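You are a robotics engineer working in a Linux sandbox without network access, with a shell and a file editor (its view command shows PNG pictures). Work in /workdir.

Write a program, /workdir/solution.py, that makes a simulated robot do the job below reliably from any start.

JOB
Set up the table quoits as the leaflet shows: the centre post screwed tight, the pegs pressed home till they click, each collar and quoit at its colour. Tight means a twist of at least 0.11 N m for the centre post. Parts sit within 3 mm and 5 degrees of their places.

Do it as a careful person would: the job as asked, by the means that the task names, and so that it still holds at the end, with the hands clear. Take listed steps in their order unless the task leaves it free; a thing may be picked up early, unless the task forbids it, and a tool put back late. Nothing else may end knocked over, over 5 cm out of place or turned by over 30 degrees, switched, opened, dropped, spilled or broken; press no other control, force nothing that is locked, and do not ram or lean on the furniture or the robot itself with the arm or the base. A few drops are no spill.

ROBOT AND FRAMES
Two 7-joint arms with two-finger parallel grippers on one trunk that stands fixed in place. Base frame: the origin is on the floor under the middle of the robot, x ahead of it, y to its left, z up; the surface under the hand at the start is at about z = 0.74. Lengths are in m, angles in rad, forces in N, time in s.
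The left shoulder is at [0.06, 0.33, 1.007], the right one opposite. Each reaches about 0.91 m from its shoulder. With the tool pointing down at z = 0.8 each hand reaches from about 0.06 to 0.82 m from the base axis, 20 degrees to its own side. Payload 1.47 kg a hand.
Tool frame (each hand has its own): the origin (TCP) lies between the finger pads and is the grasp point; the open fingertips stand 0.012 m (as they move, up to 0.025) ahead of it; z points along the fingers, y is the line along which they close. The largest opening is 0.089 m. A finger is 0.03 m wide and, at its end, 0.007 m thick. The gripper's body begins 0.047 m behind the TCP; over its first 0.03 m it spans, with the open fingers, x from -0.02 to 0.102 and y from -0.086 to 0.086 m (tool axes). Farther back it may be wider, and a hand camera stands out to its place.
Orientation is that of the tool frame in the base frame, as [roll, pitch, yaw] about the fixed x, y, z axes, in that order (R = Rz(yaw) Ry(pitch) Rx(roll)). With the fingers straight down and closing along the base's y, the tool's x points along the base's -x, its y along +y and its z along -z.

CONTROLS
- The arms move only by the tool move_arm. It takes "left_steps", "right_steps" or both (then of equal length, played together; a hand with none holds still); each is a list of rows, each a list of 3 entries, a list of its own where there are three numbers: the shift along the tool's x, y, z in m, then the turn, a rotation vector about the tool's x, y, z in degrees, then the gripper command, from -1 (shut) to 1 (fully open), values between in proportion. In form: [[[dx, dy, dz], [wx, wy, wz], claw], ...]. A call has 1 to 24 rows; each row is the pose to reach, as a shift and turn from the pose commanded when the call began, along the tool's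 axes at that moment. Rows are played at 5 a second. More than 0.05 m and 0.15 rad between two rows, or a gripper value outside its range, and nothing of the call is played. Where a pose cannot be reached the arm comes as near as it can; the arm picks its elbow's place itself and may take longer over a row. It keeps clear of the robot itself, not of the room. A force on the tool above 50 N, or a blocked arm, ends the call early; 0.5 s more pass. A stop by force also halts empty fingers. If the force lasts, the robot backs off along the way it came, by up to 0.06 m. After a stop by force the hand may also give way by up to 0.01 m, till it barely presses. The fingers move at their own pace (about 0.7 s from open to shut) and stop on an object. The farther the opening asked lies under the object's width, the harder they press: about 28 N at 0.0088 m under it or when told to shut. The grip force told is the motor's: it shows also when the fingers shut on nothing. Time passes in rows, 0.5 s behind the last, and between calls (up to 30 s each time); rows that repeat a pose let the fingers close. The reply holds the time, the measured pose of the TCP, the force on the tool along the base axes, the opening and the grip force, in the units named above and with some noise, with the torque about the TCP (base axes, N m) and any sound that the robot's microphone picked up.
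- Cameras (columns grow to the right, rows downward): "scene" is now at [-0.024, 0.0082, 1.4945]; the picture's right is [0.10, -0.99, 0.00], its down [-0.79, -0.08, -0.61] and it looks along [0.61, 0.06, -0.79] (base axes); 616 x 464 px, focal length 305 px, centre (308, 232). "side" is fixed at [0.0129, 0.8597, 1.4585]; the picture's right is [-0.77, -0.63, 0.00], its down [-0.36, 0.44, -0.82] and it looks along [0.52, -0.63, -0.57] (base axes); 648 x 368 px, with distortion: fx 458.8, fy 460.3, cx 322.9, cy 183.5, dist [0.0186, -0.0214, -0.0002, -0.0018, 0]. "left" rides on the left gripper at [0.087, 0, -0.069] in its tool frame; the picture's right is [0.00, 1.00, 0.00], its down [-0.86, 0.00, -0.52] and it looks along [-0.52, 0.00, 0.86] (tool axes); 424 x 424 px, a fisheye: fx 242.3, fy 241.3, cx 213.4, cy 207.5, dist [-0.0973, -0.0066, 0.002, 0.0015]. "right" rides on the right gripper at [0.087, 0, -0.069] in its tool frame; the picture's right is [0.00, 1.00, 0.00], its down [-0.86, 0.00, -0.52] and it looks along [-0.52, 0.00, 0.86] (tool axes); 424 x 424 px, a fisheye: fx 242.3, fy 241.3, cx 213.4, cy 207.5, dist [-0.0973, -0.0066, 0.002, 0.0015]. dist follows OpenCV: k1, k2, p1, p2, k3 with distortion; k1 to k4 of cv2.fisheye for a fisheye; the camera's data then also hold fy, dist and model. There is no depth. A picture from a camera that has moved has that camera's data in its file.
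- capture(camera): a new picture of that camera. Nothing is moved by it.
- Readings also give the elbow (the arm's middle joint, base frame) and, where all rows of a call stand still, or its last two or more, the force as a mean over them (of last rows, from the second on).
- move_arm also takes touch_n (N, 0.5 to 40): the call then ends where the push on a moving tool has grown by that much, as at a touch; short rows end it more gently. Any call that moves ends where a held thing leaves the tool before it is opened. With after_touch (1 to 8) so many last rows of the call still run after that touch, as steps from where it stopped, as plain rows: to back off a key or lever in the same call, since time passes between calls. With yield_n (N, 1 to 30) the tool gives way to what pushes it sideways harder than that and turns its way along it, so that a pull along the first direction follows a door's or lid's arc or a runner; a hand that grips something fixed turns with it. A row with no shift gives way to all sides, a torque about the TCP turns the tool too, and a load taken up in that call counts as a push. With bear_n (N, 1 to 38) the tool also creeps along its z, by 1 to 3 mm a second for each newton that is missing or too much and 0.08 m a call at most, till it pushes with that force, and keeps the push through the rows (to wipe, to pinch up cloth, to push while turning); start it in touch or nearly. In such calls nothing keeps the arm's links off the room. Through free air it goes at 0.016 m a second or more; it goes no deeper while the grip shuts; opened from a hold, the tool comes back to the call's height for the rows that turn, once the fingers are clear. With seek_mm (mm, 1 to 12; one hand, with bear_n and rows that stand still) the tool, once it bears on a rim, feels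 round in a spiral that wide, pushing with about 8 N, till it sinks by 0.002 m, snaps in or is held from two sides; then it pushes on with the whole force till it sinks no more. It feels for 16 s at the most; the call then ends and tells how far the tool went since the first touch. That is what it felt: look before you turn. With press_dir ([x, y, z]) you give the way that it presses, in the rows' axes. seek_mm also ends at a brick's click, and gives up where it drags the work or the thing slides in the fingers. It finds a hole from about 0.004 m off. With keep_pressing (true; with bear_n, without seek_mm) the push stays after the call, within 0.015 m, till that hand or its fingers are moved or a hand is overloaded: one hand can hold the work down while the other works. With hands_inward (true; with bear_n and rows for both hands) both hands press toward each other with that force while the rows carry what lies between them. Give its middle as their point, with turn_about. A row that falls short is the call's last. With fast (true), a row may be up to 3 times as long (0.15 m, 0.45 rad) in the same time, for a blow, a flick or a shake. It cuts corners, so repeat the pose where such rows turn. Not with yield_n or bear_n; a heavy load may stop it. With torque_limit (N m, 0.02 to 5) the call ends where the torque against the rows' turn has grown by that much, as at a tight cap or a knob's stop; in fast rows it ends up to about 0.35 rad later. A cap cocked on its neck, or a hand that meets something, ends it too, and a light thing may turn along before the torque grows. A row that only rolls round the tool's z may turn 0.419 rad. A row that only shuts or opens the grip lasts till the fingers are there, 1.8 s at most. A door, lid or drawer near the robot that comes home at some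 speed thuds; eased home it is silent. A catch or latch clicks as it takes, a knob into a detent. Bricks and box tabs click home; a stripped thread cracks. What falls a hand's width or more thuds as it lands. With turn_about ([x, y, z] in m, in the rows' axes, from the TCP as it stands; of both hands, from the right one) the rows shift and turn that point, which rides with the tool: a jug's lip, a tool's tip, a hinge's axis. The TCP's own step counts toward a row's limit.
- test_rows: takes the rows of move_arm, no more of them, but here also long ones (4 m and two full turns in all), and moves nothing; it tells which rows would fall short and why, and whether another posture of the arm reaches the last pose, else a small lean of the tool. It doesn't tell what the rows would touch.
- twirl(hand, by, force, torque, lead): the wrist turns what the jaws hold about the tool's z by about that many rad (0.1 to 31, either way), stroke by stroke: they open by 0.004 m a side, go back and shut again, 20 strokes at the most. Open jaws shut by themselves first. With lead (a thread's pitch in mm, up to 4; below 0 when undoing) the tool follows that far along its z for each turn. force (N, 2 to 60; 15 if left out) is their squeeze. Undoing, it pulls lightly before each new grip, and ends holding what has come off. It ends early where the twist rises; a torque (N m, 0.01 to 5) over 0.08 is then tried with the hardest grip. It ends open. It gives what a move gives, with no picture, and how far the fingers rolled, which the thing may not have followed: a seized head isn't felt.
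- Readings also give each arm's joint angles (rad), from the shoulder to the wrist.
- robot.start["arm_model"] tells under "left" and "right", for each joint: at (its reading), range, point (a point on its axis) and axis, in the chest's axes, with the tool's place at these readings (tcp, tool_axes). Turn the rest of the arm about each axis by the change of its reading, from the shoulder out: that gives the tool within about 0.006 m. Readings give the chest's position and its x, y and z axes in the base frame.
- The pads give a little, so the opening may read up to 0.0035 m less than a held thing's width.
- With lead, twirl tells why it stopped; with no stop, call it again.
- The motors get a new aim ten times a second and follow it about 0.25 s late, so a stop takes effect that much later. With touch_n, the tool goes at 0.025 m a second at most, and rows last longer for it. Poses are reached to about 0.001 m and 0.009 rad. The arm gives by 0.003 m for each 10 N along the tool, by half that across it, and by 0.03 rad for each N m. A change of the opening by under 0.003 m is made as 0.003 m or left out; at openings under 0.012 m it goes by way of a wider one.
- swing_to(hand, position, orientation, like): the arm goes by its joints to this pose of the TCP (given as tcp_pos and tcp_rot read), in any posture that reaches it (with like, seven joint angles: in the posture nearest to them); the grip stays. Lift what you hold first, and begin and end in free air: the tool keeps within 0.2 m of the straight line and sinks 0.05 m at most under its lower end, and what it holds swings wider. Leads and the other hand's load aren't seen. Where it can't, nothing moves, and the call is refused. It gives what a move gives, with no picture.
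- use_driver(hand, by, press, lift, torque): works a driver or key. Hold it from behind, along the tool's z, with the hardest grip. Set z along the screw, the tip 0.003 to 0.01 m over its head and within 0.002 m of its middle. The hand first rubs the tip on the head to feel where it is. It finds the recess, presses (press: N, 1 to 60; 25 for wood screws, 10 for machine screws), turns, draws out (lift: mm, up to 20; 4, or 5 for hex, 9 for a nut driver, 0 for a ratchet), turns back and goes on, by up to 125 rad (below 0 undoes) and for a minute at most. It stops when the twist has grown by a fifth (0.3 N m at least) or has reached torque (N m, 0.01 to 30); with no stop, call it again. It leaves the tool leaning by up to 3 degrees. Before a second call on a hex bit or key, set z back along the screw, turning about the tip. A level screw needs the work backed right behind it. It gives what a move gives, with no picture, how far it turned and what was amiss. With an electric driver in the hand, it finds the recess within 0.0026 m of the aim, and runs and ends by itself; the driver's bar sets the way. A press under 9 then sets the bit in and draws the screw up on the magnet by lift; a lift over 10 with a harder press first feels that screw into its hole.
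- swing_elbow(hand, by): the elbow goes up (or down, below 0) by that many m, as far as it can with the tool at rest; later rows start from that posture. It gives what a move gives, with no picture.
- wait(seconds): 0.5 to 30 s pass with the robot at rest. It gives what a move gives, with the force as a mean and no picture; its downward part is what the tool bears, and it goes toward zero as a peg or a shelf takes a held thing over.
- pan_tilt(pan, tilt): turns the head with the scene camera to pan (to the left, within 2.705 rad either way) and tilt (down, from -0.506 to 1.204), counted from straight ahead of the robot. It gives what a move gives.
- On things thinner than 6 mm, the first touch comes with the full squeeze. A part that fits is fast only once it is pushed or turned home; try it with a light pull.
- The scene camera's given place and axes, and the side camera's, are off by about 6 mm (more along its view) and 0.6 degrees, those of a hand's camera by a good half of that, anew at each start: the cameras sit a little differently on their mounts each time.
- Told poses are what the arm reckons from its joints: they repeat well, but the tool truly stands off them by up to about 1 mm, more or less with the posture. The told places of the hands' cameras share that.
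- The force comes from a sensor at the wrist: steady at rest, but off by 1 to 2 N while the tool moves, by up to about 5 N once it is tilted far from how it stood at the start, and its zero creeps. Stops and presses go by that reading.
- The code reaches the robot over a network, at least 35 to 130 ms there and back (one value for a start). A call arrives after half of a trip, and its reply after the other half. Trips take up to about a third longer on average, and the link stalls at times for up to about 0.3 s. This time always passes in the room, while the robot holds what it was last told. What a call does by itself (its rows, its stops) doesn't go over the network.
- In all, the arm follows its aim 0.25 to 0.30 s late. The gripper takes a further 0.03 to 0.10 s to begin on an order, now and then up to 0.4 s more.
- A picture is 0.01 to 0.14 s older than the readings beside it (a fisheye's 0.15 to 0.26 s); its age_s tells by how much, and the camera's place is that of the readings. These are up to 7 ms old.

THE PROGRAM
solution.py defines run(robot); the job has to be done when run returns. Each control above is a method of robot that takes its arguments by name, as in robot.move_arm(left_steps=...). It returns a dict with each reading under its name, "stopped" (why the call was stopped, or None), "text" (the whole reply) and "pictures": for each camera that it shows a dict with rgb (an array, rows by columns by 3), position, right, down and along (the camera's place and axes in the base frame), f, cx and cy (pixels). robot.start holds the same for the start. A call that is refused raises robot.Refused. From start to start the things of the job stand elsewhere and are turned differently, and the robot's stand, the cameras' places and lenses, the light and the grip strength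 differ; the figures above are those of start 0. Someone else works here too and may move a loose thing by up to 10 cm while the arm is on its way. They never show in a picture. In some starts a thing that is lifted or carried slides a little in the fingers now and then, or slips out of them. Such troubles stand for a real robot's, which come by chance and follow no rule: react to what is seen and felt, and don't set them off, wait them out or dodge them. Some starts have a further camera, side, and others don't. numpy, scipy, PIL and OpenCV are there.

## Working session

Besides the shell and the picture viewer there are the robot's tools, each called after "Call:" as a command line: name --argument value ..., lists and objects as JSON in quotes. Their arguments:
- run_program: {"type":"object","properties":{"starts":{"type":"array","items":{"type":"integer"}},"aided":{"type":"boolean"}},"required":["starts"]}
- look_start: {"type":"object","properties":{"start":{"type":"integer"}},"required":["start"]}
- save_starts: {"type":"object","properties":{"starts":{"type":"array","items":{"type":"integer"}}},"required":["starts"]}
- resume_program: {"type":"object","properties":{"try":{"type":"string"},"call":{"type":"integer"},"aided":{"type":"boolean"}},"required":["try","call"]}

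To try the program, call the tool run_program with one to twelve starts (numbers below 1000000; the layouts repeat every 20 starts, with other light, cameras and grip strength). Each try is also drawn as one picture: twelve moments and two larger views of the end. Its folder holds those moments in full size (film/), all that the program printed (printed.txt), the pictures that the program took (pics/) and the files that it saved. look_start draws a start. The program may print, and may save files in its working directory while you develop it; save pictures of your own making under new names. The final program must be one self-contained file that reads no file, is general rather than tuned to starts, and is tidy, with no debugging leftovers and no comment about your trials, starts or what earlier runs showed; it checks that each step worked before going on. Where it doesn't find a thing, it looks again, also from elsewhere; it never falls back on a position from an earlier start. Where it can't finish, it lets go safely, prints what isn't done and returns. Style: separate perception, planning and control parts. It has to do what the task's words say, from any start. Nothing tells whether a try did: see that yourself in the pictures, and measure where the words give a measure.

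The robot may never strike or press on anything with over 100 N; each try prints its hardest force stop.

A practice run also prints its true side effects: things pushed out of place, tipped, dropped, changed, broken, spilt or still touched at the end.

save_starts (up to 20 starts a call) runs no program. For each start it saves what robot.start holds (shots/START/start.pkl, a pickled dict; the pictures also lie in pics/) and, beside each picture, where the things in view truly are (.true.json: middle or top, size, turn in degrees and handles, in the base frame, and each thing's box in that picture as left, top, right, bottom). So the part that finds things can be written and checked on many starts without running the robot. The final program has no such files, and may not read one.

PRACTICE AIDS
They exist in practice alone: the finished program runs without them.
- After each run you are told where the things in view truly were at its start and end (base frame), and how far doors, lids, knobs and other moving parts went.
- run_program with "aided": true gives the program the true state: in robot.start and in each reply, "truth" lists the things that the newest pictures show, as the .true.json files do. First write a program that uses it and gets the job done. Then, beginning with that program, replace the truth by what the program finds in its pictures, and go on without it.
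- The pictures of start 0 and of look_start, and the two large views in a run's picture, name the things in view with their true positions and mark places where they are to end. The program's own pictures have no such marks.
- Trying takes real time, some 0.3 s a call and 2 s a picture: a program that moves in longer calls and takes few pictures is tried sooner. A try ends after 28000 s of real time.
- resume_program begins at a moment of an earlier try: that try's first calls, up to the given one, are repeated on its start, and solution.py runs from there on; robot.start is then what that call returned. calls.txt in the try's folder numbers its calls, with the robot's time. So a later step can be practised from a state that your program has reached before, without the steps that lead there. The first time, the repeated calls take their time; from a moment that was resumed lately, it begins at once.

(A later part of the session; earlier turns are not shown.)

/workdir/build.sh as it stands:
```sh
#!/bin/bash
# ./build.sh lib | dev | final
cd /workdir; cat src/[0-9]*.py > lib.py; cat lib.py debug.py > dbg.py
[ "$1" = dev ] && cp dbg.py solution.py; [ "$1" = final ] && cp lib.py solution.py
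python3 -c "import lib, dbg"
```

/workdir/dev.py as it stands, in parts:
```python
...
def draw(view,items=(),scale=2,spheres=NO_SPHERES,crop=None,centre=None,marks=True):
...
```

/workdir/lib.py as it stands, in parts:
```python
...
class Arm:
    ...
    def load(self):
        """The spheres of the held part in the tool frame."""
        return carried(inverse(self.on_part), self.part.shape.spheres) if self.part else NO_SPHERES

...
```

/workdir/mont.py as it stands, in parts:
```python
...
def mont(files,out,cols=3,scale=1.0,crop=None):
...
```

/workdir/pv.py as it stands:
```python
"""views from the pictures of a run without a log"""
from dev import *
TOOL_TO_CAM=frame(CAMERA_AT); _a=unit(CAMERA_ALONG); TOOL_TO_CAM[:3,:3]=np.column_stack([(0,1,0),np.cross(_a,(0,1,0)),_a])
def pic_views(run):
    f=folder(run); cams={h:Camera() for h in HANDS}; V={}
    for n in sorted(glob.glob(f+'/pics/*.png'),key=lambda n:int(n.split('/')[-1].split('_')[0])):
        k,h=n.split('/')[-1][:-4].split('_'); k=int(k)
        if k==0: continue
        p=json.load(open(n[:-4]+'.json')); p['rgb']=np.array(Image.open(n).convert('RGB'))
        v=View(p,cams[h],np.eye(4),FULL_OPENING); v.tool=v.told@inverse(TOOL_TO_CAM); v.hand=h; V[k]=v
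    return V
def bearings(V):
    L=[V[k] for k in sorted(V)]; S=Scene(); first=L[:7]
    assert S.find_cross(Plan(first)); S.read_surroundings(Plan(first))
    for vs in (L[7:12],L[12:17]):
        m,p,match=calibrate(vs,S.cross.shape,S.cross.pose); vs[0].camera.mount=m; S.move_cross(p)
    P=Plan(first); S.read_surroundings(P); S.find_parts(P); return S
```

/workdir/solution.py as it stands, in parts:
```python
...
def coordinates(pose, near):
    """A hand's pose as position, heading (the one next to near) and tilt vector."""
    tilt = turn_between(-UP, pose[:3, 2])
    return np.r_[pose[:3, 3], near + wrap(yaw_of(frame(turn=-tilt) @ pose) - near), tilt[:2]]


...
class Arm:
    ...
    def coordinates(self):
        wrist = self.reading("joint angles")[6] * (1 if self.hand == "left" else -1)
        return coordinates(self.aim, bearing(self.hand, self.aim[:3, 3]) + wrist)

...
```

Call:
run_program --starts '[136,137,138,139,140,141,142,143,144,145]' --aided false

```text
start 136: the program ran to its end; ended at 932 s after 499 calls; force stops 0; side effects: none; picture: runs/041_start136/film.png
truly, at the start (base frame, m): lower cross bar middle [0.605, 0.05, 0.757], turned -90.0 degrees; upper cross bar middle [0.463, 0.395, 0.758], turned -96.0 degrees; red collar middle [0.629, 0.301, 0.754], turned -116.0 degrees; red quoit middle [0.55, -0.478, 0.745], turned 177.0 degrees; blue collar middle [0.594, 0.478, 0.754], turned -76.0 degrees; blue quoit middle [0.434, -0.188, 0.753], turned 110.0 degrees; yellow collar middle [0.645, 0.239, 0.754], turned -167.0 degrees; yellow quoit middle [0.586, -0.296, 0.753], turned -97.0 degrees; green collar middle [0.613, 0.358, 0.754], turned 170.0 degrees; green quoit middle [0.453, -0.337, 0.753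], turned 39.0 degrees; white collar middle [0.54, 0.384, 0.754], turned 45.0 degrees; white quoit middle [0.612, -0.199, 0.753], turned -58.0 degrees; centre post middle [0.683, 0.26, 0.79], turned -86.0 degrees; peg middle [0.668, 0.464, 0.788], turned -86.0 degrees; peg middle [0.672, 0.415, 0.788], turned -86.0 degrees; peg middle [0.675, 0.365, 0.788], turned -86.0 degrees
truly, at the end (base frame, m): lower cross bar middle [0.605, 0.045, 0.757], turned -90.0 degrees; upper cross bar middle [0.605, 0.044, 0.75], turned 0.0 degrees; red collar middle [0.604, 0.134, 0.767], turned -133.0 degrees; red quoit middle [0.605, 0.135, 0.766], turned 137.0 degrees; blue collar middle [0.606, -0.045, 0.767], turned -128.0 degrees; blue quoit middle [0.606, -0.046, 0.766], turned 91.0 degrees; yellow collar middle [0.515, 0.043, 0.766], turned 173.0 degrees; yellow quoit middle [0.516, 0.043, 0.765], turned -56.0 degrees; green collar middle [0.695, 0.045, 0.766], turned -130.0 degrees; green quoit middle [0.694, 0.044, 0.765], turned 178.0 degrees; white collar middle [0.605, 0.044, 0.766], turned -2.0 degrees; white quoit middle [0.605, 0.043, 0.766], turned -29.0 degrees; centre post middle [0.605, 0.045, 0.802], turned -124.0 degrees; peg middle [0.604, 0.134, 0.785], turned -117.0 degrees; peg middle [0.515, 0.044, 0.785], turned 179.0 degrees; peg middle [0.695, 0.045, 0.785], turned -166.0 degrees
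The table quoits are set up.

start 137: the program ran to its end; ended at 1008 s after 544 calls; force stops 0; side effects: none; picture: runs/041_start137/film.png
truly, at the start (base frame, m): lower cross bar middle [0.655, 0.1, 0.757], turned -90.0 degrees; upper cross bar middle [0.511, 0.498, 0.758], turned 74.0 degrees; red collar middle [0.61, 0.361, 0.754], turned -90.0 degrees; red quoit middle [0.575, -0.405, 0.745], turned -49.0 degrees; blue collar middle [0.699, 0.599, 0.746], turned -142.0 degrees; blue quoit middle [0.513, -0.153, 0.753], turned -82.0 degrees; yellow collar middle [0.627, 0.283, 0.754], turned -46.0 degrees; yellow quoit middle [0.614, -0.225, 0.753], turned -82.0 degrees; green collar middle [0.659, 0.405, 0.754], turned 9.0 degrees; green quoit middle [0.473, -0.267, 0.753], turned 13.0 degrees; white collar middle [0.61, 0.469, 0.754], turned -90.0 degrees; white quoit middle [0.634, -0.107, 0.753], turned -139.0 degrees; centre post middle [0.695, 0.31, 0.79], turned -90.0 degrees; peg middle [0.695, 0.515, 0.788], turned -90.0 degrees; peg middle [0.695, 0.465, 0.788], turned -90.0 degrees; peg middle [0.695, 0.415, 0.788], turned -90.0 degrees
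truly, at the end (base frame, m): lower cross bar middle [0.65, 0.106, 0.757], turned -93.0 degrees; upper cross bar middle [0.65, 0.106, 0.75], turned -3.0 degrees; red collar middle [0.655, 0.196, 0.767], turned -103.0 degrees; red quoit middle [0.656, 0.197, 0.766], turned 89.0 degrees; blue collar middle [0.645, 0.016, 0.767], turned 169.0 degrees; blue quoit middle [0.646, 0.016, 0.766], turned -66.0 degrees; yellow collar middle [0.561, 0.111, 0.766], turned -70.0 degrees; yellow quoit middle [0.561, 0.111, 0.765], turned -55.0 degrees; green collar middle [0.739, 0.101, 0.766], turned -45.0 degrees; green quoit middle [0.741, 0.1, 0.765], turned 19.0 degrees; white collar middle [0.65, 0.106, 0.766], turned -131.0 degrees; white quoit middle [0.65, 0.106, 0.766], turned 130.0 degrees; centre post middle [0.65, 0.106, 0.802], turned -132.0 degrees; peg middle [0.656, 0.196, 0.786], turned -123.0 degrees; peg middle [0.56, 0.111, 0.785], turned -163.0 degrees; peg middle [0.74, 0.101, 0.785], turned -160.0 degrees
Setback while trying to put in the peg for green: the peg for green left the fingers.
Setback while trying to put in the peg for green: the peg for green did not meet the cross.
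The table quoits are set up.

start 138: the program ran to its end; ended at 1010 s after 557 calls; force stops 0; side effects: none; picture: runs/041_start138/film.png
truly, at the start (base frame, m): lower cross bar middle [0.605, 0.0, 0.757], turned -90.0 degrees; upper cross bar middle [0.77, 0.393, 0.75], turned -75.0 degrees; red collar middle [0.56, 0.261, 0.754], turned -90.0 degrees; red quoit middle [0.514, -0.506, 0.745], turned -133.0 degrees; blue collar middle [0.609, 0.505, 0.746], turned 17.0 degrees; blue quoit middle [0.515, -0.203, 0.753], turned -14.0 degrees; yellow collar middle [0.584, 0.195, 0.754], turned 171.0 degrees; yellow quoit middle [0.581, -0.294, 0.753], turned -89.0 degrees; green collar middle [0.606, 0.312, 0.754], turned -110.0 degrees; green quoit middle [0.491, -0.305, 0.753], turned -89.0 degrees; white collar middle [0.552, 0.352, 0.754], turned -162.0 degrees; white quoit middle [0.621, -0.21, 0.753], turned -49.0 degrees; centre post middle [0.645, 0.21, 0.79], turned -90.0 degrees; peg middle [0.645, 0.415, 0.788], turned -90.0 degrees; peg middle [0.645, 0.365, 0.788], turned -90.0 degrees; peg middle [0.645, 0.315, 0.788], turned -90.0 degrees
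truly, at the end (base frame, m): lower cross bar middle [0.6, -0.01, 0.757], turned -101.0 degrees; upper cross bar middle [0.6, -0.01, 0.75], turned -9.0 degrees; red collar middle [0.616, 0.078, 0.767], turned -99.0 degrees; red quoit middle [0.617, 0.078, 0.766], turned 39.0 degrees; blue collar middle [0.584, -0.099, 0.767], turned -72.0 degrees; blue quoit middle [0.584, -0.098, 0.766], turned -15.0 degrees; yellow collar middle [0.511, 0.004, 0.766], turned 151.0 degrees; yellow quoit middle [0.512, 0.004, 0.765], turned -43.0 degrees; green collar middle [0.688, -0.024, 0.766], turned -153.0 degrees; green quoit middle [0.689, -0.027, 0.765], turned -171.0 degrees; white collar middle [0.6, -0.01, 0.766], turned 176.0 degrees; white quoit middle [0.599, -0.009, 0.766], turned -137.0 degrees; centre post middle [0.6, -0.01, 0.802], turned -140.0 degrees; peg middle [0.616, 0.079, 0.786], turned -131.0 degrees; peg middle [0.511, 0.004, 0.785], turned 171.0 degrees; peg middle [0.689, -0.025, 0.785], turned -171.0 degrees
Setback while trying to put on the white collar: the white collar is not where it was.
The table quoits are set up.

start 139: the program ran to its end; ended at 1245 s after 671 calls; force stops 0; side effects: none; picture: runs/041_start139/film.png
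truly, at the start (base frame, m): lower cross bar middle [0.655, 0.1, 0.757], turned -90.0 degrees; upper cross bar middle [0.448, 0.242, 0.75], turned 93.0 degrees; red collar middle [0.563, 0.365, 0.754], turned -56.0 degrees; red quoit middle [0.639, -0.382, 0.752], turned 155.0 degrees; blue collar middle [0.62, 0.655, 0.746], turned 142.0 degrees; blue quoit middle [0.488, -0.125, 0.753], turned -72.0 degrees; yellow collar middle [0.591, 0.299, 0.754], turned 3.0 degrees; yellow quoit middle [0.656, -0.241, 0.753], turned -165.0 degrees; green collar middle [0.636, 0.409, 0.754], turned -86.0 degrees; green quoit middle [0.467, -0.258, 0.753], turned -70.0 degrees; white collar middle [0.61, 0.469, 0.754], turned -90.0 degrees; white quoit middle [0.588, -0.142, 0.753], turned 56.0 degrees; centre post middle [0.695, 0.31, 0.79], turned -90.0 degrees; peg middle [0.695, 0.515, 0.788], turned -90.0 degrees; peg middle [0.695, 0.465, 0.788], turned -90.0 degrees; peg middle [0.695, 0.415, 0.788], turned -90.0 degrees
truly, at the end (base frame, m): lower cross bar middle [0.656, 0.099, 0.757], turned -88.0 degrees; upper cross bar middle [0.656, 0.099, 0.75], turned 2.0 degrees; red collar middle [0.563, 0.365, 0.754], turned -56.0 degrees; red quoit middle [0.639, -0.382, 0.752], turned 155.0 degrees; blue collar middle [0.62, 0.655, 0.746], turned 142.0 degrees; blue quoit middle [0.488, -0.125, 0.753], turned -72.0 degrees; yellow collar middle [0.591, 0.299, 0.754], turned 3.0 degrees; yellow quoit middle [0.656, -0.241, 0.753], turned -165.0 degrees; green collar middle [0.636, 0.409, 0.754], turned -86.0 degrees; green quoit middle [0.467, -0.258, 0.753], turned -70.0 degrees; white collar middle [0.61, 0.469, 0.754], turned -90.0 degrees; white quoit middle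 [0.588, -0.142, 0.753], turned 56.0 degrees; centre post middle [0.656, 0.099, 0.802], turned -126.0 degrees; peg middle [0.695, 0.515, 0.788], turned -90.0 degrees; peg middle [0.695, 0.465, 0.788], turned -90.0 degrees; peg middle [0.746, 0.103, 0.785], turned -168.0 degrees
Setback while trying to press home the peg for green: the peg for green does not go home.
Setback while trying to press home the peg for green: the peg for green does not go home.
Setback while trying to press home the peg for green: the peg for green does not go home.
Setback while trying to press home the peg for green: the peg for green does not go home.
Setback while trying to press home the peg for green: the peg for green does not go home.
Setback while trying to press home the peg for green: the peg for green does not go home.
Setback while trying to press home the peg for green: the peg for green does not go home.
Setback while trying to press home the peg for green: the peg for green does not go home.
Setback while trying to press home the peg for green: the peg for green does not go home.
Stopped: 9 attempts to press home the peg for green have failed.
Not done: press home the peg for green; put in the peg for yellow; press home the peg for yellow; put in the peg for red; press home the peg for red; put on the blue collar; put on the green collar; put on the yellow collar; put on the red collar; put on the white collar; put on the blue quoit; put on the green quoit; put on the yellow quoit; put on the red quoit; put on the white quoit.

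start 140: the program ran to its end; ended at 1045 s after 556 calls; force stops 0; side effects: none; picture: runs/041_start140/film.png
truly, at the start (base frame, m): lower cross bar middle [0.605, 0.05, 0.757], turned -90.0 degrees; upper cross bar middle [0.455, 0.389, 0.758], turned -94.0 degrees; red collar middle [0.564, 0.32, 0.754], turned -171.0 degrees; red quoit middle [0.658, -0.381, 0.753], turned -100.0 degrees; blue collar middle [0.607, 0.594, 0.746], turned -118.0 degrees; blue quoit middle [0.475, -0.208, 0.753], turned -51.0 degrees; yellow collar middle [0.542, 0.254, 0.754], turned -88.0 degrees; yellow quoit middle [0.592, -0.265, 0.753], turned -66.0 degrees; green collar middle [0.539, 0.362, 0.754], turned -88.0 degrees; green quoit middle [0.43, -0.323, 0.751], turned -94.0 degrees; white collar middle [0.538, 0.416, 0.754], turned -88.0 degrees; white quoit middle [0.557, -0.188, 0.753], turned -66.0 degrees; centre post middle [0.627, 0.259, 0.79], turned -88.0 degrees; peg middle [0.622, 0.464, 0.788], turned -88.0 degrees; peg middle [0.623, 0.414, 0.788], turned -88.0 degrees; peg middle [0.624, 0.364, 0.788], turned -88.0 degrees
truly, at the end (base frame, m): lower cross bar middle [0.602, 0.057, 0.757], turned -91.0 degrees; upper cross bar middle [0.602, 0.057, 0.75], turned -1.0 degrees; red collar middle [0.604, 0.147, 0.767], turned 169.0 degrees; red quoit middle [0.604, 0.147, 0.766], turned -112.0 degrees; blue collar middle [0.601, -0.033, 0.767], turned 172.0 degrees; blue quoit middle [0.601, -0.033, 0.766], turned -42.0 degrees; yellow collar middle [0.512, 0.059, 0.766], turned -108.0 degrees; yellow quoit middle [0.512, 0.059, 0.765], turned -23.0 degrees; green collar middle [0.692, 0.056, 0.766], turned 95.0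 degrees; green quoit middle [0.693, 0.056, 0.765], turned -119.0 degrees; white collar middle [0.603, 0.058, 0.766], turned -135.0 degrees; white quoit middle [0.602, 0.057, 0.766], turned -55.0 degrees; centre post middle [0.602, 0.057, 0.802], turned -128.0 degrees; peg middle [0.604, 0.148, 0.785], turned -120.0 degrees; peg middle [0.512, 0.059, 0.785], turned -168.0 degrees; peg middle [0.692, 0.056, 0.785], turned 163.0 degrees
Setback while trying to lay the upper bar: the upper bar left the fingers.
Setback while trying to put on the blue collar: the blue collar left the fingers.
The table quoits are set up.

start 141: the program ran to its end; ended at 1095 s after 584 calls; force stops 0; side effects: none; picture: runs/041_start141/film.png
truly, at the start (base frame, m): lower cross bar middle [0.655, 0.0, 0.757], turned -90.0 degrees; upper cross bar middle [0.737, 0.463, 0.756], turned -92.0 degrees; red collar middle [0.605, 0.264, 0.754], turned -90.0 degrees; red quoit middle [0.729, -0.421, 0.753], turned -8.0 degrees; blue collar middle [0.659, 0.507, 0.746], turned -65.0 degrees; blue quoit middle [0.493, -0.274, 0.753], turned -95.0 degrees; yellow collar middle [0.582, 0.208, 0.754], turned -113.0 degrees; yellow quoit middle [0.623, -0.363, 0.753], turned -82.0 degrees; green collar middle [0.604, 0.318, 0.754], turned -90.0 degrees; green quoit middle [0.51, -0.364, 0.753], turned -139.0 degrees; white collar middle [0.627, 0.372, 0.754], turned 28.0 degrees; white quoit middle [0.603, -0.254, 0.753], turned 96.0 degrees; centre post middle [0.69, 0.213, 0.79], turned -90.0 degrees; peg middle [0.688, 0.418, 0.788], turned -90.0 degrees; peg middle [0.689, 0.368, 0.788], turned -90.0 degrees; peg middle [0.689, 0.318, 0.788], turned -90.0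 degrees
truly, at the end (base frame, m): lower cross bar middle [0.654, 0.006, 0.757], turned -91.0 degrees; upper cross bar middle [0.654, 0.006, 0.75], turned -1.0 degrees; red collar middle [0.657, 0.096, 0.767], turned -90.0 degrees; red quoit middle [0.656, 0.097, 0.766], turned 1.0 degrees; blue collar middle [0.652, -0.083, 0.767], turned -145.0 degrees; blue quoit middle [0.654, -0.083, 0.766], turned -86.0 degrees; yellow collar middle [0.564, 0.009, 0.766], turned -125.0 degrees; yellow quoit middle [0.565, 0.009, 0.765], turned -43.0 degrees; green collar middle [0.744, 0.005, 0.766], turned -52.0 degrees; green quoit middle [0.744, 0.004, 0.765], turned 160.0 degrees; white collar middle [0.654, 0.006, 0.766], turned -14.0 degrees; white quoit middle [0.654, 0.005, 0.766], turned 115.0 degrees; centre post middle [0.654, 0.006, 0.802], turned -130.0 degrees; peg middle [0.656, 0.096, 0.785], turned -112.0 degrees; peg middle [0.564, 0.009, 0.785], turned -171.0 degrees; peg middle [0.744, 0.005, 0.786], turned -161.0 degrees
Setback while trying to lay the upper bar: the fingers touched something above the upper bar.
Setback while trying to lay the upper bar: the fingers touched something above the upper bar.
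The table quoits are set up.

start 142: the program ran to its end; ended at 1090 s after 591 calls; force stops 0; side effects: none; picture: runs/041_start142/film.png
truly, at the start (base frame, m): lower cross bar middle [0.655, 0.15, 0.757], turned -90.0 degrees; upper cross bar middle [0.512, 0.483, 0.758], turned -100.0 degrees; red collar middle [0.586, 0.415, 0.754], turned -100.0 degrees; red quoit middle [0.631, -0.277, 0.753], turned 76.0 degrees; blue collar middle [0.571, 0.684, 0.746], turned 123.0 degrees; blue quoit middle [0.557, -0.085, 0.753], turned -29.0 degrees; yellow collar middle [0.576, 0.361, 0.754], turned -100.0 degrees; yellow quoit middle [0.655, -0.186, 0.753], turned -22.0 degrees; green collar middle [0.595, 0.468, 0.754], turned -100.0 degrees; green quoit middle [0.531, -0.204, 0.753], turned -52.0 degrees; white collar middle [0.605, 0.521, 0.754], turned -100.0 degrees; white quoit middle [0.694, -0.067, 0.753], turned 128.0 degrees; centre post middle [0.66, 0.349, 0.79], turned -100.0 degrees; peg middle [0.697, 0.551, 0.788], turned -100.0 degrees; peg middle [0.688, 0.502, 0.788], turned -100.0 degrees; peg middle [0.679, 0.453, 0.788], turned -100.0 degrees
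truly, at the end (base frame, m): lower cross bar middle [0.647, 0.151, 0.757], turned -93.0 degrees; upper cross bar middle [0.646, 0.15, 0.75], turned -2.0 degrees; red collar middle [0.651, 0.24, 0.767], turned -126.0 degrees; red quoit middle [0.651, 0.24, 0.766], turned 53.0 degrees; blue collar middle [0.643, 0.06, 0.767], turned 69.0 degrees; blue quoit middle [0.644, 0.06, 0.766], turned -12.0 degrees; yellow collar middle [0.556, 0.154, 0.766], turned -164.0 degrees; yellow quoit middle [0.558, 0.154, 0.765], turned 55.0 degrees; green collar middle [0.737, 0.146, 0.766], turned 124.0 degrees; green quoit middle [0.736, 0.146, 0.765], turned -24.0 degrees; white collar middle [0.647, 0.15, 0.766], turned -135.0 degrees; white quoit middle [0.647, 0.15, 0.766], turned -98.0 degrees; centre post middle [0.647, 0.151, 0.802], turned -140.0 degrees; peg middle [0.651, 0.24, 0.786], turned -133.0 degrees; peg middle [0.557, 0.154, 0.785], turned -163.0 degrees; peg middle [0.737, 0.146, 0.785], turned -148.0 degrees
Setback while trying to put in the peg for green: the peg for green left the fingers.
Setback while trying to put on the white quoit: the white quoit is not where it was.
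The table quoits are set up.

start 143: the program ran to its end; ended at 936 s after 536 calls; force stops 0; side effects: none; picture: runs/041_start143/film.png
truly, at the start (base frame, m): lower cross bar middle [0.655, 0.1, 0.757], turned -90.0 degrees; upper cross bar middle [0.53, 0.407, 0.758], turned -88.0 degrees; red collar middle [0.586, 0.361, 0.754], turned 30.0 degrees; red quoit middle [0.618, -0.367, 0.753], turned -52.0 degrees; blue collar middle [0.601, 0.592, 0.746], turned -9.0 degrees; blue quoit middle [0.475, -0.174, 0.753], turned -74.0 degrees; yellow collar middle [0.645, 0.298, 0.754], turned -61.0 degrees; yellow quoit middle [0.632, -0.228, 0.753], turned 54.0 degrees; green collar middle [0.615, 0.41, 0.754], turned -88.0 degrees; green quoit middle [0.535, -0.253, 0.753], turned -81.0 degrees; white collar middle [0.641, 0.46, 0.754], turned -121.0 degrees; white quoit middle [0.586, -0.145, 0.753], turned 8.0 degrees; centre post middle [0.704, 0.308, 0.79], turned -88.0 degrees; peg middle [0.697, 0.512, 0.788], turned -88.0 degrees; peg middle [0.699, 0.463, 0.788], turned -88.0 degrees; peg middle [0.7, 0.413, 0.788], turned -88.0 degrees
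truly, at the end (base frame, m): lower cross bar middle [0.654, 0.103, 0.757], turned -92.0 degrees; upper cross bar middle [0.654, 0.103, 0.75], turned -2.0 degrees; red collar middle [0.658, 0.193, 0.767], turned 11.0 degrees; red quoit middle [0.657, 0.193, 0.766], turned 87.0 degrees; blue collar middle [0.652, 0.014, 0.767], turned -71.0 degrees; blue quoit middle [0.652, 0.013, 0.766], turned -57.0 degrees; yellow collar middle [0.564, 0.106, 0.766], turned -89.0 degrees; yellow quoit middle [0.565, 0.106, 0.765], turned 81.0 degrees; green collar middle [0.744, 0.101, 0.766], turned 170.0 degrees; green quoit middle [0.745, 0.1, 0.765], turned -94.0 degrees; white collar middle [0.654, 0.103, 0.766], turned -150.0 degrees; white quoit middle [0.655, 0.103, 0.766], turned 37.0 degrees; centre post middle [0.654, 0.103, 0.802], turned -129.0 degrees; peg middle [0.658, 0.193, 0.785], turned -121.0 degrees; peg middle [0.564, 0.106, 0.785], turned -159.0 degrees; peg middle [0.744, 0.1, 0.785], turned -168.0 degrees
The table quoits are set up.

start 144: the program ran to its end; ended at 939 s after 521 calls; force stops 0; side effects: none; picture: runs/041_start144/film.png
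truly, at the start (base frame, m): lower cross bar middle [0.605, 0.05, 0.757], turned -90.0 degrees; upper cross bar middle [0.437, 0.39, 0.756], turned -105.0 degrees; red collar middle [0.577, 0.307, 0.754], turned -97.0 degrees; red quoit middle [0.587, -0.359, 0.753], turned -46.0 degrees; blue collar middle [0.636, 0.572, 0.746], turned 79.0 degrees; blue quoit middle [0.515, -0.18, 0.753], turned -89.0 degrees; yellow collar middle [0.571, 0.254, 0.754], turned -97.0 degrees; yellow quoit middle [0.606, -0.264, 0.753], turned -89.0 degrees; green collar middle [0.584, 0.361, 0.754], turned -97.0 degrees; green quoit middle [0.43, -0.205, 0.751], turned 40.0 degrees; white collar middle [0.59, 0.414, 0.754], turned -97.0 degrees; white quoit middle [0.605, -0.179, 0.753], turned -89.0 degrees; centre post middle [0.656, 0.246, 0.79], turned -97.0 degrees; peg middle [0.68, 0.45, 0.788], turned -97.0 degrees; peg middle [0.674, 0.4, 0.788], turned -97.0 degrees; peg middle [0.668, 0.351, 0.788], turned -97.0 degrees
truly, at the end (base frame, m): lower cross bar middle [0.6, 0.044, 0.757], turned -92.0 degrees; upper cross bar middle [0.599, 0.044, 0.75], turned -2.0 degrees; red collar middle [0.604, 0.134, 0.767], turned -121.0 degrees; red quoit middle [0.603, 0.134, 0.766], turned 80.0 degrees; blue collar middle [0.596, -0.045, 0.767], turned 36.0 degrees; blue quoit middle [0.595, -0.046, 0.766], turned -71.0 degrees; yellow collar middle [0.51, 0.048, 0.766], turned -68.0 degrees; yellow quoit middle [0.51, 0.049, 0.765], turned -92.0 degrees; green collar middle [0.689, 0.04, 0.766], turned 71.0 degrees; green quoit middle [0.69, 0.042, 0.765], turned 165.0 degrees; white collar middle [0.6, 0.044, 0.766], turned -142.0 degrees; white quoit middle [0.6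, 0.045, 0.766], turned -92.0 degrees; centre post middle [0.6, 0.044, 0.802], turned -137.0 degrees; peg middle [0.604, 0.134, 0.785], turned -130.0 degrees; peg middle [0.51, 0.048, 0.785], turned -169.0 degrees; peg middle [0.689, 0.04, 0.785], turned 161.0 degrees
The table quoits are set up.

start 145: the program ran to its end; ended at 1481 s after 633 calls; force stops 0; side effects: quoit bar on the floor; quoit cross on the floor; quoit post on the floor; quoit peg3 on the floor; picture: runs/041_start145/film.png
truly, at the start (base frame, m): lower cross bar middle [0.655, 0.1, 0.757], turned -90.0 degrees; upper cross bar middle [0.471, 0.402, 0.756], turned -93.0 degrees; red collar middle [0.651, 0.36, 0.754], turned -126.0 degrees; red quoit middle [0.671, -0.302, 0.753], turned -8.0 degrees; blue collar middle [0.592, 0.542, 0.754], turned -73.0 degrees; blue quoit middle [0.529, -0.139, 0.753], turned 105.0 degrees; yellow collar middle [0.637, 0.286, 0.754], turned 86.0 degrees; yellow quoit middle [0.649, -0.217, 0.753], turned -92.0 degrees; green collar middle [0.614, 0.415, 0.754], turned -90.0 degrees; green quoit middle [0.5, -0.248, 0.753], turned -40.0 degrees; white collar middle [0.614, 0.469, 0.754], turned -90.0 degrees; white quoit middle [0.677, -0.132, 0.753], turned 117.0 degrees; centre post middle [0.699, 0.309, 0.79], turned -90.0 degrees; peg middle [0.699, 0.514, 0.788], turned -90.0 degrees; peg middle [0.699, 0.464, 0.788], turned -90.0 degrees; peg middle [0.699, 0.414, 0.788], turned -90.0 degrees
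truly, at the end (base frame, m): lower cross bar middle [0.377, 0.559, 0.017], turned 113.0 degrees; upper cross bar middle [0.378, 0.559, 0.01], turned -158.0 degrees; red collar middle [0.65, 0.36, 0.754], turned -126.0 degrees; red quoit middle [0.671, -0.302, 0.753], turned -8.0 degrees; blue collar middle [0.614, 0.543, 0.754], turned -72.0 degrees; blue quoit middle [0.529, -0.139, 0.753], turned 105.0 degrees; yellow collar middle [0.636, 0.286, 0.754], turned 85.0 degrees; yellow quoit middle [0.649, -0.217, 0.753], turned -92.0 degrees; green collar middle [0.614, 0.415, 0.754], turned -90.0 degrees; green quoit middle [0.5, -0.248, 0.753], turned -40.0 degrees; white collar middle [0.614, 0.469, 0.754], turned -90.0 degrees; white quoit middle [0.677, -0.132, 0.753], turned 117.0 degrees; centre post middle [0.377, 0.559, 0.062], turned 75.0 degrees; peg middle [0.7, 0.514, 0.788], turned -85.0 degrees; peg middle [0.7, 0.464, 0.788], turned -90.0 degrees; peg middle [0.199, 0.101, 0.053], turned 165.0 degrees
Setback while trying to lay the upper bar: the upper bar left the fingers.
Setback while trying to put in the peg for green: the peg for green did not go in.
Setback while trying to put in the peg for green: the cross is not in sight.
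Setback while trying to put in the peg for green: the cross is not in sight.
Setback while trying to put in the peg for green: the peg for green left the fingers.
Setback while trying to put in the peg for green: the cross is not in sight.
Setback while trying to put in the peg for green: the cross is not in sight.
Setback while trying to put in the peg for green: the cross is not in sight.
Setback while trying to put in the peg for green: the cross is not in sight.
Setback while trying to put in the peg for green: the cross is not in sight.
Stopped: 9 attempts to put in the peg for green have failed.
Not done: put in the peg for green; press home the peg for green; put in the peg for yellow; press home the peg for yellow; put in the peg for red; press home the peg for red; put on the blue collar; put on the green collar; put on the yellow collar; put on the red collar; put on the white collar; put on the blue quoit; put on the green quoit; put on the yellow quoit; put on the red quoit; put on the white quoit.
```

```bash
cd /workdir
n=$(grep -n 'left the fingers' runs/040_start131/trace.txt | head -1 | cut -d: -f1); sed -n "$((n-24)),$((n+1))p" runs/040_start131/trace.txt | cut -c1-215; grep -m2 -A3 'SURVEY' runs/040_start131/trace.txt | head -0; grep 'found peg' runs/040_start131/trace.txt | tail -3 | cut -c1-150
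```

```text
178 t355   over 4.8 | -
178 t355   over 4.8 | -
178 t355 PRESS
179 t356      . l  [0.6542, 0.0132, 0.8119] F [-0.6, 0.1, 2.5] Tz 0.0 w 0.014 
180 t357      . l  [0.654, 0.0133, 0.8119] F [-0.7, 0.2, 6.5] Tz -0.01 w 0.014 
181 t359      . l  [0.6539, 0.0134, 0.8112] F [1.3, 0.0, 7.8] Tz -0.01 w 0.014 
182 t360      . l  [0.6538, 0.0132, 0.8082] F [1.6, -0.3, 7.7] Tz -0.01 w 0.014 ['heard: snap']
183 t361      . l  [0.6538, 0.0134, 0.8081] F [1.1, -1.8, 2.1] Tz -0.02 w 0.014 
184 t363      . l  [0.6537, 0.0134, 0.8081] F [0.0, -0.9, 0.6] Tz 0.01 w 0.014 
185 t364      . l  [0.6537, 0.0135, 0.808] F [0.0, -0.4, -0.1] Tz 0.01 w 0.0256 
187 t365   cross True [0.6562 0.1039 0.75  ] y-1.2 l0.0 m0.92/331 | err [ 0.2  0.9 -0. ] y-91.0 T0
187 t365   seated peg for blue True 1 [-0.6  0.4  0.1] l0.6 m0.99/92 | -
187 t365   transfer peg for green ('left', array([ 0.715,  0.409,  0.811,  0.873,  0.107, -0.089]), 0.026, np.float64(0.03)) dt 0.2
187 t365 FETCH peg for green
187 t365   transfer peg for green ('left', array([ 0.715,  0.409,  0.811,  0.873,  0.107, -0.089]), 0.026, np.float64(0.03)) dt 0.2
189 t370   track peg for green True [0.7161 0.4095 0.7883] y0.0 l0.2 m0.95/279 3 | err [-0.9  0.5  0.3] y-89.0 T0
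189 t370   transfer peg for green ('left', array([ 0.716,  0.409,  0.81 ,  0.872,  0.107, -0.086]), 0.026, np.float64(0.03)) dt 0.2
190 t372      . l  [0.7153, 0.4085, 0.8848] F [-0.2, -0.1, 0.2] Tz -0.01 w 0.0264 
192 t374   track peg for green True [0.7163 0.4096 0.7879] y-0.0 l0.3 m0.96/279 3 | err [-0.7  0.6 -0.1] y-89.0 T0
194 t378      . l {'touch_n': 4} [0.7159, 0.409, 0.8101] F [-0.1, -0.1, 0.3] Tz 0.0 w 0.0264 
195 t379      . l  [0.7159, 0.409, 0.8101] F [-0.2, -0.2, 0.3] Tz 0.0 w 0.014 
196 t381   INHAND peg for green [-0.3  0.3  0.3 -0.3] F [0.2, -0.2, 0.2]
197 t381   held peg for green [0. 0. 0.] 0.52 0.52 /17 true [-0.3  0.3  0.3 -0.3] at [ 0.72  0.41  0.83  0.87  0.11 -0.08]
198 t383      . l  [0.7223, 0.3365, 0.9174] F [-0.2, -0.4, 0.0] Tz 0.01 w 0.0 ['heard: thud', 'stopped in row 9 (left hand): the held thing left the tool; the commanded pose is now the measured one']
198 t383 SETBACK the peg for green left the fingers
199 t384      . l  [0.7223, 0.3367, 0.9175] F [-0.1, -0.4, 0.2] Tz 0.02 w 0.012 
215 t418   found peg for green [0.7146 0.4596 0.7886] y-0.0 l0.1 | err [-0.4  0.6  0.6] y-89.0 T0
215 t418   found peg for yellow [0.7132 0.5093 0.7885] y0.0 l0.2 | err [-0.8  0.3  0.5] y-89.0 T0
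215 t418   found peg for red [0.671 0.339 0.755] y119.3 l90.0 | err [-0.  1.  0.] y0.0 T90
```

```bash
cd /workdir && for s in 137 139 142 145; do echo "== $s"; python3 - <<E
import glob,json,re
import numpy as np
L=[l.split() for l in open('runs/041_start$s/calls.txt') if l.strip() and l.split()[0].isdigit()]
pics=sorted([p for p in glob.glob('runs/041_start$s/pics/*.json') if '000_' not in p and 'true' not in p],key=lambda p:int(p.split('/')[-1].split('_')[0]))
out=[];i=0;t0=0
for c in L:
    t=float(c[1])
    if c[3]=='capture':
        p=pics[i];i+=1; pos=json.load(open(p))['position']; out.append('[%s:p%s %.2f,%.2f,%.2f]'%(c[0],p.split('/')[-1].split('_')[0],*pos))
    else: out.append('%.1f'%(t-t0))
    t0=t
g=max(range(1,len(L)),key=lambda k:0 if L[k][3]!='capture' or k>260 else k-max([j for j in range(k) if L[j][3]=='capture'] or [0]))
print(' '.join(out[g+22:g+88]))
E
done
```

```text
== 137
1.2 1.3 1.3 1.2 1.4 1.2 1.3 1.3 1.2 1.3 1.1 1.6 [193:p227 0.72,-0.03,0.95] 4.9 [195:p229 0.74,0.47,0.97] 1.7 1.7 [198:p232 0.74,0.47,0.92] 1.5 2.3 1.1 1.4 [203:p238 0.74,0.47,0.91] 2.5 1.0 3.7 3.7 [208:p243 0.56,-0.38,1.04] 5.0 [210:p245 0.56,-0.10,1.04] 4.3 3.3 [213:p249 0.60,0.57,1.04] 2.5 [215:p251 0.47,0.51,1.04] 2.7 [217:p253 0.62,0.37,1.04] 5.5 [219:p255 0.48,0.23,1.04] 2.5 [221:p257 0.56,0.13,1.04] 16.7 3.7 [224:p261 0.77,0.41,0.97] 1.8 2.0 [227:p264 0.76,0.41,0.92] 1.6 2.3 1.1 1.4 [232:p269 0.77,0.41,0.91] 5.4 [234:p271 0.78,0.03,1.00] 1.6 2.0 [237:p275 0.78,0.03,0.91] 1.6 2.0 1.3 2.2 5.6 1.6 5.5 1.5 [246:p284 0.69,0.02,1.04]
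== 139
1.2 1.2 1.2 1.2 1.2 1.2 1.0 1.6 [192:p224 0.73,-0.03,0.95] 4.5 [194:p227 0.75,0.47,0.97] 1.7 2.0 [197:p230 0.75,0.47,0.92] 1.6 2.2 1.0 1.4 [202:p235 0.75,0.47,0.91] 5.3 [204:p237 0.81,0.06,1.00] 2.1 [206:p239 0.81,0.06,0.91] 1.6 1.4 1.4 1.4 1.5 1.4 1.4 1.5 9.5 1.2 1.2 1.2 1.3 1.2 1.2 1.2 1.2 1.2 1.2 1.2 2.0 1.8 1.8 [230:p265 0.81,0.07,0.97] 2.2 2.4 1.2 1.2 1.2 1.2 1.2 1.2 1.3 1.2 1.2 1.2 1.2 1.7 1.2 1.2 1.2 1.2 1.2
== 142
1.2 1.2 1.2 1.4 1.2 1.2 1.4 1.5 [192:p226 0.73,0.03,0.95] 4.2 [194:p228 0.75,0.49,0.97] 1.7 2.0 [197:p231 0.74,0.49,0.92] 1.5 2.2 1.2 1.4 [202:p236 0.75,0.49,0.91] 1.5 1.0 3.4 3.6 [207:p242 0.56,-0.38,1.04] 4.8 [209:p244 0.56,-0.10,1.04] 4.3 3.2 [212:p247 0.60,0.57,1.04] 2.4 [214:p249 0.47,0.51,1.04] 2.6 [216:p252 0.62,0.37,1.04] 5.5 [218:p254 0.48,0.23,1.04] 2.5 [220:p256 0.56,0.13,1.04] 16.7 [222:p259 0.74,0.49,0.96] 1.5 1.6 [225:p262 0.74,0.49,0.92] 1.5 2.1 1.0 1.4 [230:p267 0.74,0.49,0.91] 5.4 [232:p269 0.82,0.13,1.00] 1.5 1.4 1.4 2.0 [237:p274 0.82,0.13,0.91] 1.5 1.4 1.6 1.4 1.7 1.2 1.2 1.2 1.2 1.2 1.1 1.2
== 145
1.4 1.7 1.2 1.3 1.2 1.2 1.2 1.2 1.2 1.2 1.2 1.2 1.2 2.0 1.2 2.3 [229:p266 0.73,-0.04,0.95] 4.9 [231:p268 0.74,0.47,0.97] 2.0 2.1 [234:p271 0.74,0.46,0.93] 1.6 2.2 1.2 1.4 [239:p276 0.74,0.46,0.92] 5.6 0.8 [242:p280 0.79,0.05,1.00] 1.5 1.4 2.1 1.3 [247:p285 0.79,0.05,0.92] 1.5 1.4 1.4 1.4 1.5 1.1 1.4 1.4 1.4 1.4 1.5 17.2 16.8 1.3 1.9 2.2 5.6 1.6 6.2 1.4 [268:p308 0.69,0.02,1.04] 7.3 [270:p310 0.57,-0.12,1.04] 8.5 [272:p312 0.62,0.17,1.04] 9.9 3.7 [275:p316 0.56,-0.38,1.04] 5.0 [277:p318 0.56,-0.10,1.04] 4.2
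```

```bash
cd /workdir && ./build.sh dev
```

```text
(no output)
```

Call:
run_program --starts '[139,145]' --aided true

```text
start 139: the program ran to its end; ended at 940 s after 554 calls; force stops 0; side effects: none; picture: runs/042_start139/film.png
truly, at the start (base frame, m): lower cross bar middle [0.655, 0.1, 0.757], turned -90.0 degrees; upper cross bar middle [0.448, 0.242, 0.75], turned 93.0 degrees; red collar middle [0.563, 0.365, 0.754], turned -56.0 degrees; red quoit middle [0.639, -0.382, 0.752], turned 155.0 degrees; blue collar middle [0.62, 0.655, 0.746], turned 142.0 degrees; blue quoit middle [0.488, -0.125, 0.753], turned -72.0 degrees; yellow collar middle [0.591, 0.299, 0.754], turned 3.0 degrees; yellow quoit middle [0.656, -0.241, 0.753], turned -165.0 degrees; green collar middle [0.636, 0.409, 0.754], turned -86.0 degrees; green quoit middle [0.467, -0.258, 0.753], turned -70.0 degrees; white collar middle [0.61, 0.469, 0.754], turned -90.0 degrees; white quoit middle [0.588, -0.142, 0.753], turned 56.0 degrees; centre post middle [0.695, 0.31, 0.79], turned -90.0 degrees; peg middle [0.695, 0.515, 0.788], turned -90.0 degrees; peg middle [0.695, 0.465, 0.788], turned -90.0 degrees; peg middle [0.695, 0.415, 0.788], turned -90.0 degrees
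truly, at the end (base frame, m): lower cross bar middle [0.654, 0.104, 0.757], turned -92.0 degrees; upper cross bar middle [0.654, 0.104, 0.75], turned -2.0 degrees; red collar middle [0.658, 0.194, 0.767], turned -70.0 degrees; red quoit middle [0.657, 0.195, 0.766], turned 162.0 degrees; blue collar middle [0.651, 0.015, 0.767], turned 80.0 degrees; blue quoit middle [0.651, 0.014, 0.766], turned -105.0 degrees; yellow collar middle [0.564, 0.107, 0.766], turned -19.0 degrees; yellow quoit middle [0.564, 0.107, 0.765], turned -138.0 degrees; green collar middle [0.744, 0.101, 0.766], turned 151.0 degrees; green quoit middle [0.745, 0.102, 0.765], turned -152.0 degrees; white collar middle [0.654, 0.105, 0.766], turned -133.0 degrees; white quoit middle [0.655, 0.104, 0.766], turned 83.0 degrees; centre post middle [0.654, 0.104, 0.802], turned -131.0 degrees; peg middle [0.658, 0.194, 0.785], turned -124.0 degrees; peg middle [0.564, 0.107, 0.785], turned -160.0 degrees; peg middle [0.744, 0.101, 0.785], turned -171.0 degrees
The table quoits are set up.
calls 554 t 940.4 cpu 57

start 145: the program ran to its end; ended at 1192 s after 639 calls; force stops 0; side effects: none; picture: runs/042_start145/film.png
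truly, at the start (base frame, m): lower cross bar middle [0.655, 0.1, 0.757], turned -90.0 degrees; upper cross bar middle [0.471, 0.402, 0.756], turned -93.0 degrees; red collar middle [0.651, 0.36, 0.754], turned -126.0 degrees; red quoit middle [0.671, -0.302, 0.753], turned -8.0 degrees; blue collar middle [0.592, 0.542, 0.754], turned -73.0 degrees; blue quoit middle [0.529, -0.139, 0.753], turned 105.0 degrees; yellow collar middle [0.637, 0.286, 0.754], turned 86.0 degrees; yellow quoit middle [0.649, -0.217, 0.753], turned -92.0 degrees; green collar middle [0.614, 0.415, 0.754], turned -90.0 degrees; green quoit middle [0.5, -0.248, 0.753], turned -40.0 degrees; white collar middle [0.614, 0.469, 0.754], turned -90.0 degrees; white quoit middle [0.677, -0.132, 0.753], turned 117.0 degrees; centre post middle [0.699, 0.309, 0.79], turned -90.0 degrees; peg middle [0.699, 0.514, 0.788], turned -90.0 degrees; peg middle [0.699, 0.464, 0.788], turned -90.0 degrees; peg middle [0.699, 0.414, 0.788], turned -90.0 degrees
truly, at the end (base frame, m): lower cross bar middle [0.651, 0.105, 0.757], turned -96.0 degrees; upper cross bar middle [0.651, 0.105, 0.75], turned -6.0 degrees; red collar middle [0.662, 0.195, 0.767], turned -141.0 degrees; red quoit middle [0.661, 0.196, 0.766], turned -35.0 degrees; blue collar middle [0.642, 0.016, 0.767], turned -130.0 degrees; blue quoit middle [0.642, 0.015, 0.766], turned 118.0 degrees; yellow collar middle [0.562, 0.115, 0.766], turned 59.0 degrees; yellow quoit middle [0.562, 0.115, 0.765], turned -58.0 degrees; green collar middle [0.74, 0.095, 0.766], turned 151.0 degrees; green quoit middle [0.741, 0.095, 0.765], turned -39.0 degrees; white collar middle [0.651, 0.106, 0.766], turned -123.0 degrees; white quoit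 middle [0.651, 0.105, 0.766], turned -125.0 degrees; centre post middle [0.651, 0.105, 0.802], turned -136.0 degrees; peg middle [0.562, 0.115, 0.785], turned -138.0 degrees; peg middle [0.741, 0.095, 0.785], turned 166.0 degrees; peg middle [0.662, 0.195, 0.785], turned -90.0 degrees
Setback while trying to put in the peg for green: the peg for green left the fingers.
Setback while trying to put on the red quoit: the red quoit left the fingers.
The table quoits are set up.
calls 639 t 1192.3 cpu 89
```

```bash
cd /workdir; sed -n '247,263p' runs/041_start145/calls.txt | tr '\n' ';'; echo; sed -n '205,218p' runs/041_start139/calls.txt | tr '\n' ';'; echo; sed -n '236,243p' runs/041_start137/calls.txt | tr '\n' ';'; cat > /tmp/probe_show.py <<'E'
def run(robot):
    s = robot.start
    print('|'.join(l for l in s['text'].split('\n') if not l.startswith(('right', 'chest', 'head', 'left joints', 'left_elbow')))[:700])
E
cp /tmp/probe_show.py solution.py; python3 - <<'E'
from pv import *
ims=[]
for run,ks in (('041_145',(276,280,285,308)),('041_139',(235,239,265)),('041_137',(275,))):
    V=pic_views(run)
    for k in ks:
        im=draw(V[k],scale=1); cv2.putText(im,run[4:]+':'+str(k),(5,20),0,.7,(255,255,0),2); ims.append(im); print(run,k,coordinates(V[k].tool,0))
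mont(ims,'/tmp/m.png',4,1)
E
```

```text
247 470.6 s capture;248 472.1 s move_arm;249 473.5 s move_arm;250 474.9 s move_arm;251 476.3 s move_arm;252 477.8 s move_arm;253 478.9 s move_arm;254 480.3 s move_arm;255 481.7 s move_arm;256 483.1 s move_arm;257 484.5 s move_arm;258 486.0 s move_arm;259 503.2 s move_arm;260 520.0 s move_arm;261 521.3 s move_arm;262 523.2 s move_arm;263 525.4 s move_arm;
205 384.2 s move_arm;206 384.2 s capture;207 385.8 s move_arm;208 387.2 s move_arm;209 388.6 s move_arm;210 390.0 s move_arm;211 391.5 s move_arm;212 392.9 s move_arm;213 394.3 s move_arm;214 395.8 s move_arm;215 405.3 s move_arm;216 406.5 s move_arm;217 407.7 s move_arm;218 408.9 s move_arm;
236 466.9 s move_arm;237 467.1 s capture;238 468.7 s move_arm;239 470.7 s move_arm;240 472.0 s move_arm;241 474.2 s move_arm;242 479.8 s move_arm;243 481.4 s move_arm;041_145 276 [ 0.6998  0.4127  0.8317  0.8718  0.1964 -0.1513]
041_145 280 [ 0.748   0.0982  0.9164 -0.8791 -0.1855 -0.1578]
041_145 285 [ 0.7485  0.0971  0.8321 -0.8779 -0.1888 -0.1611]
041_145 308 [ 0.6303  0.0449  0.9486 -0.4639 -0.1319 -0.2673]
041_139 235 [ 0.6963  0.4131  0.8294  0.8732  0.097  -0.0891]
041_139 239 [ 0.7481  0.1008  0.8271 -0.5316 -0.0675 -0.1184]
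041_139 265 [ 0.7416  0.1036  0.8843 -0.5316 -0.0808 -0.1248]
041_137 275 [ 0.7426  0.1     0.8271 -1.0739 -0.12   -0.0671]
```

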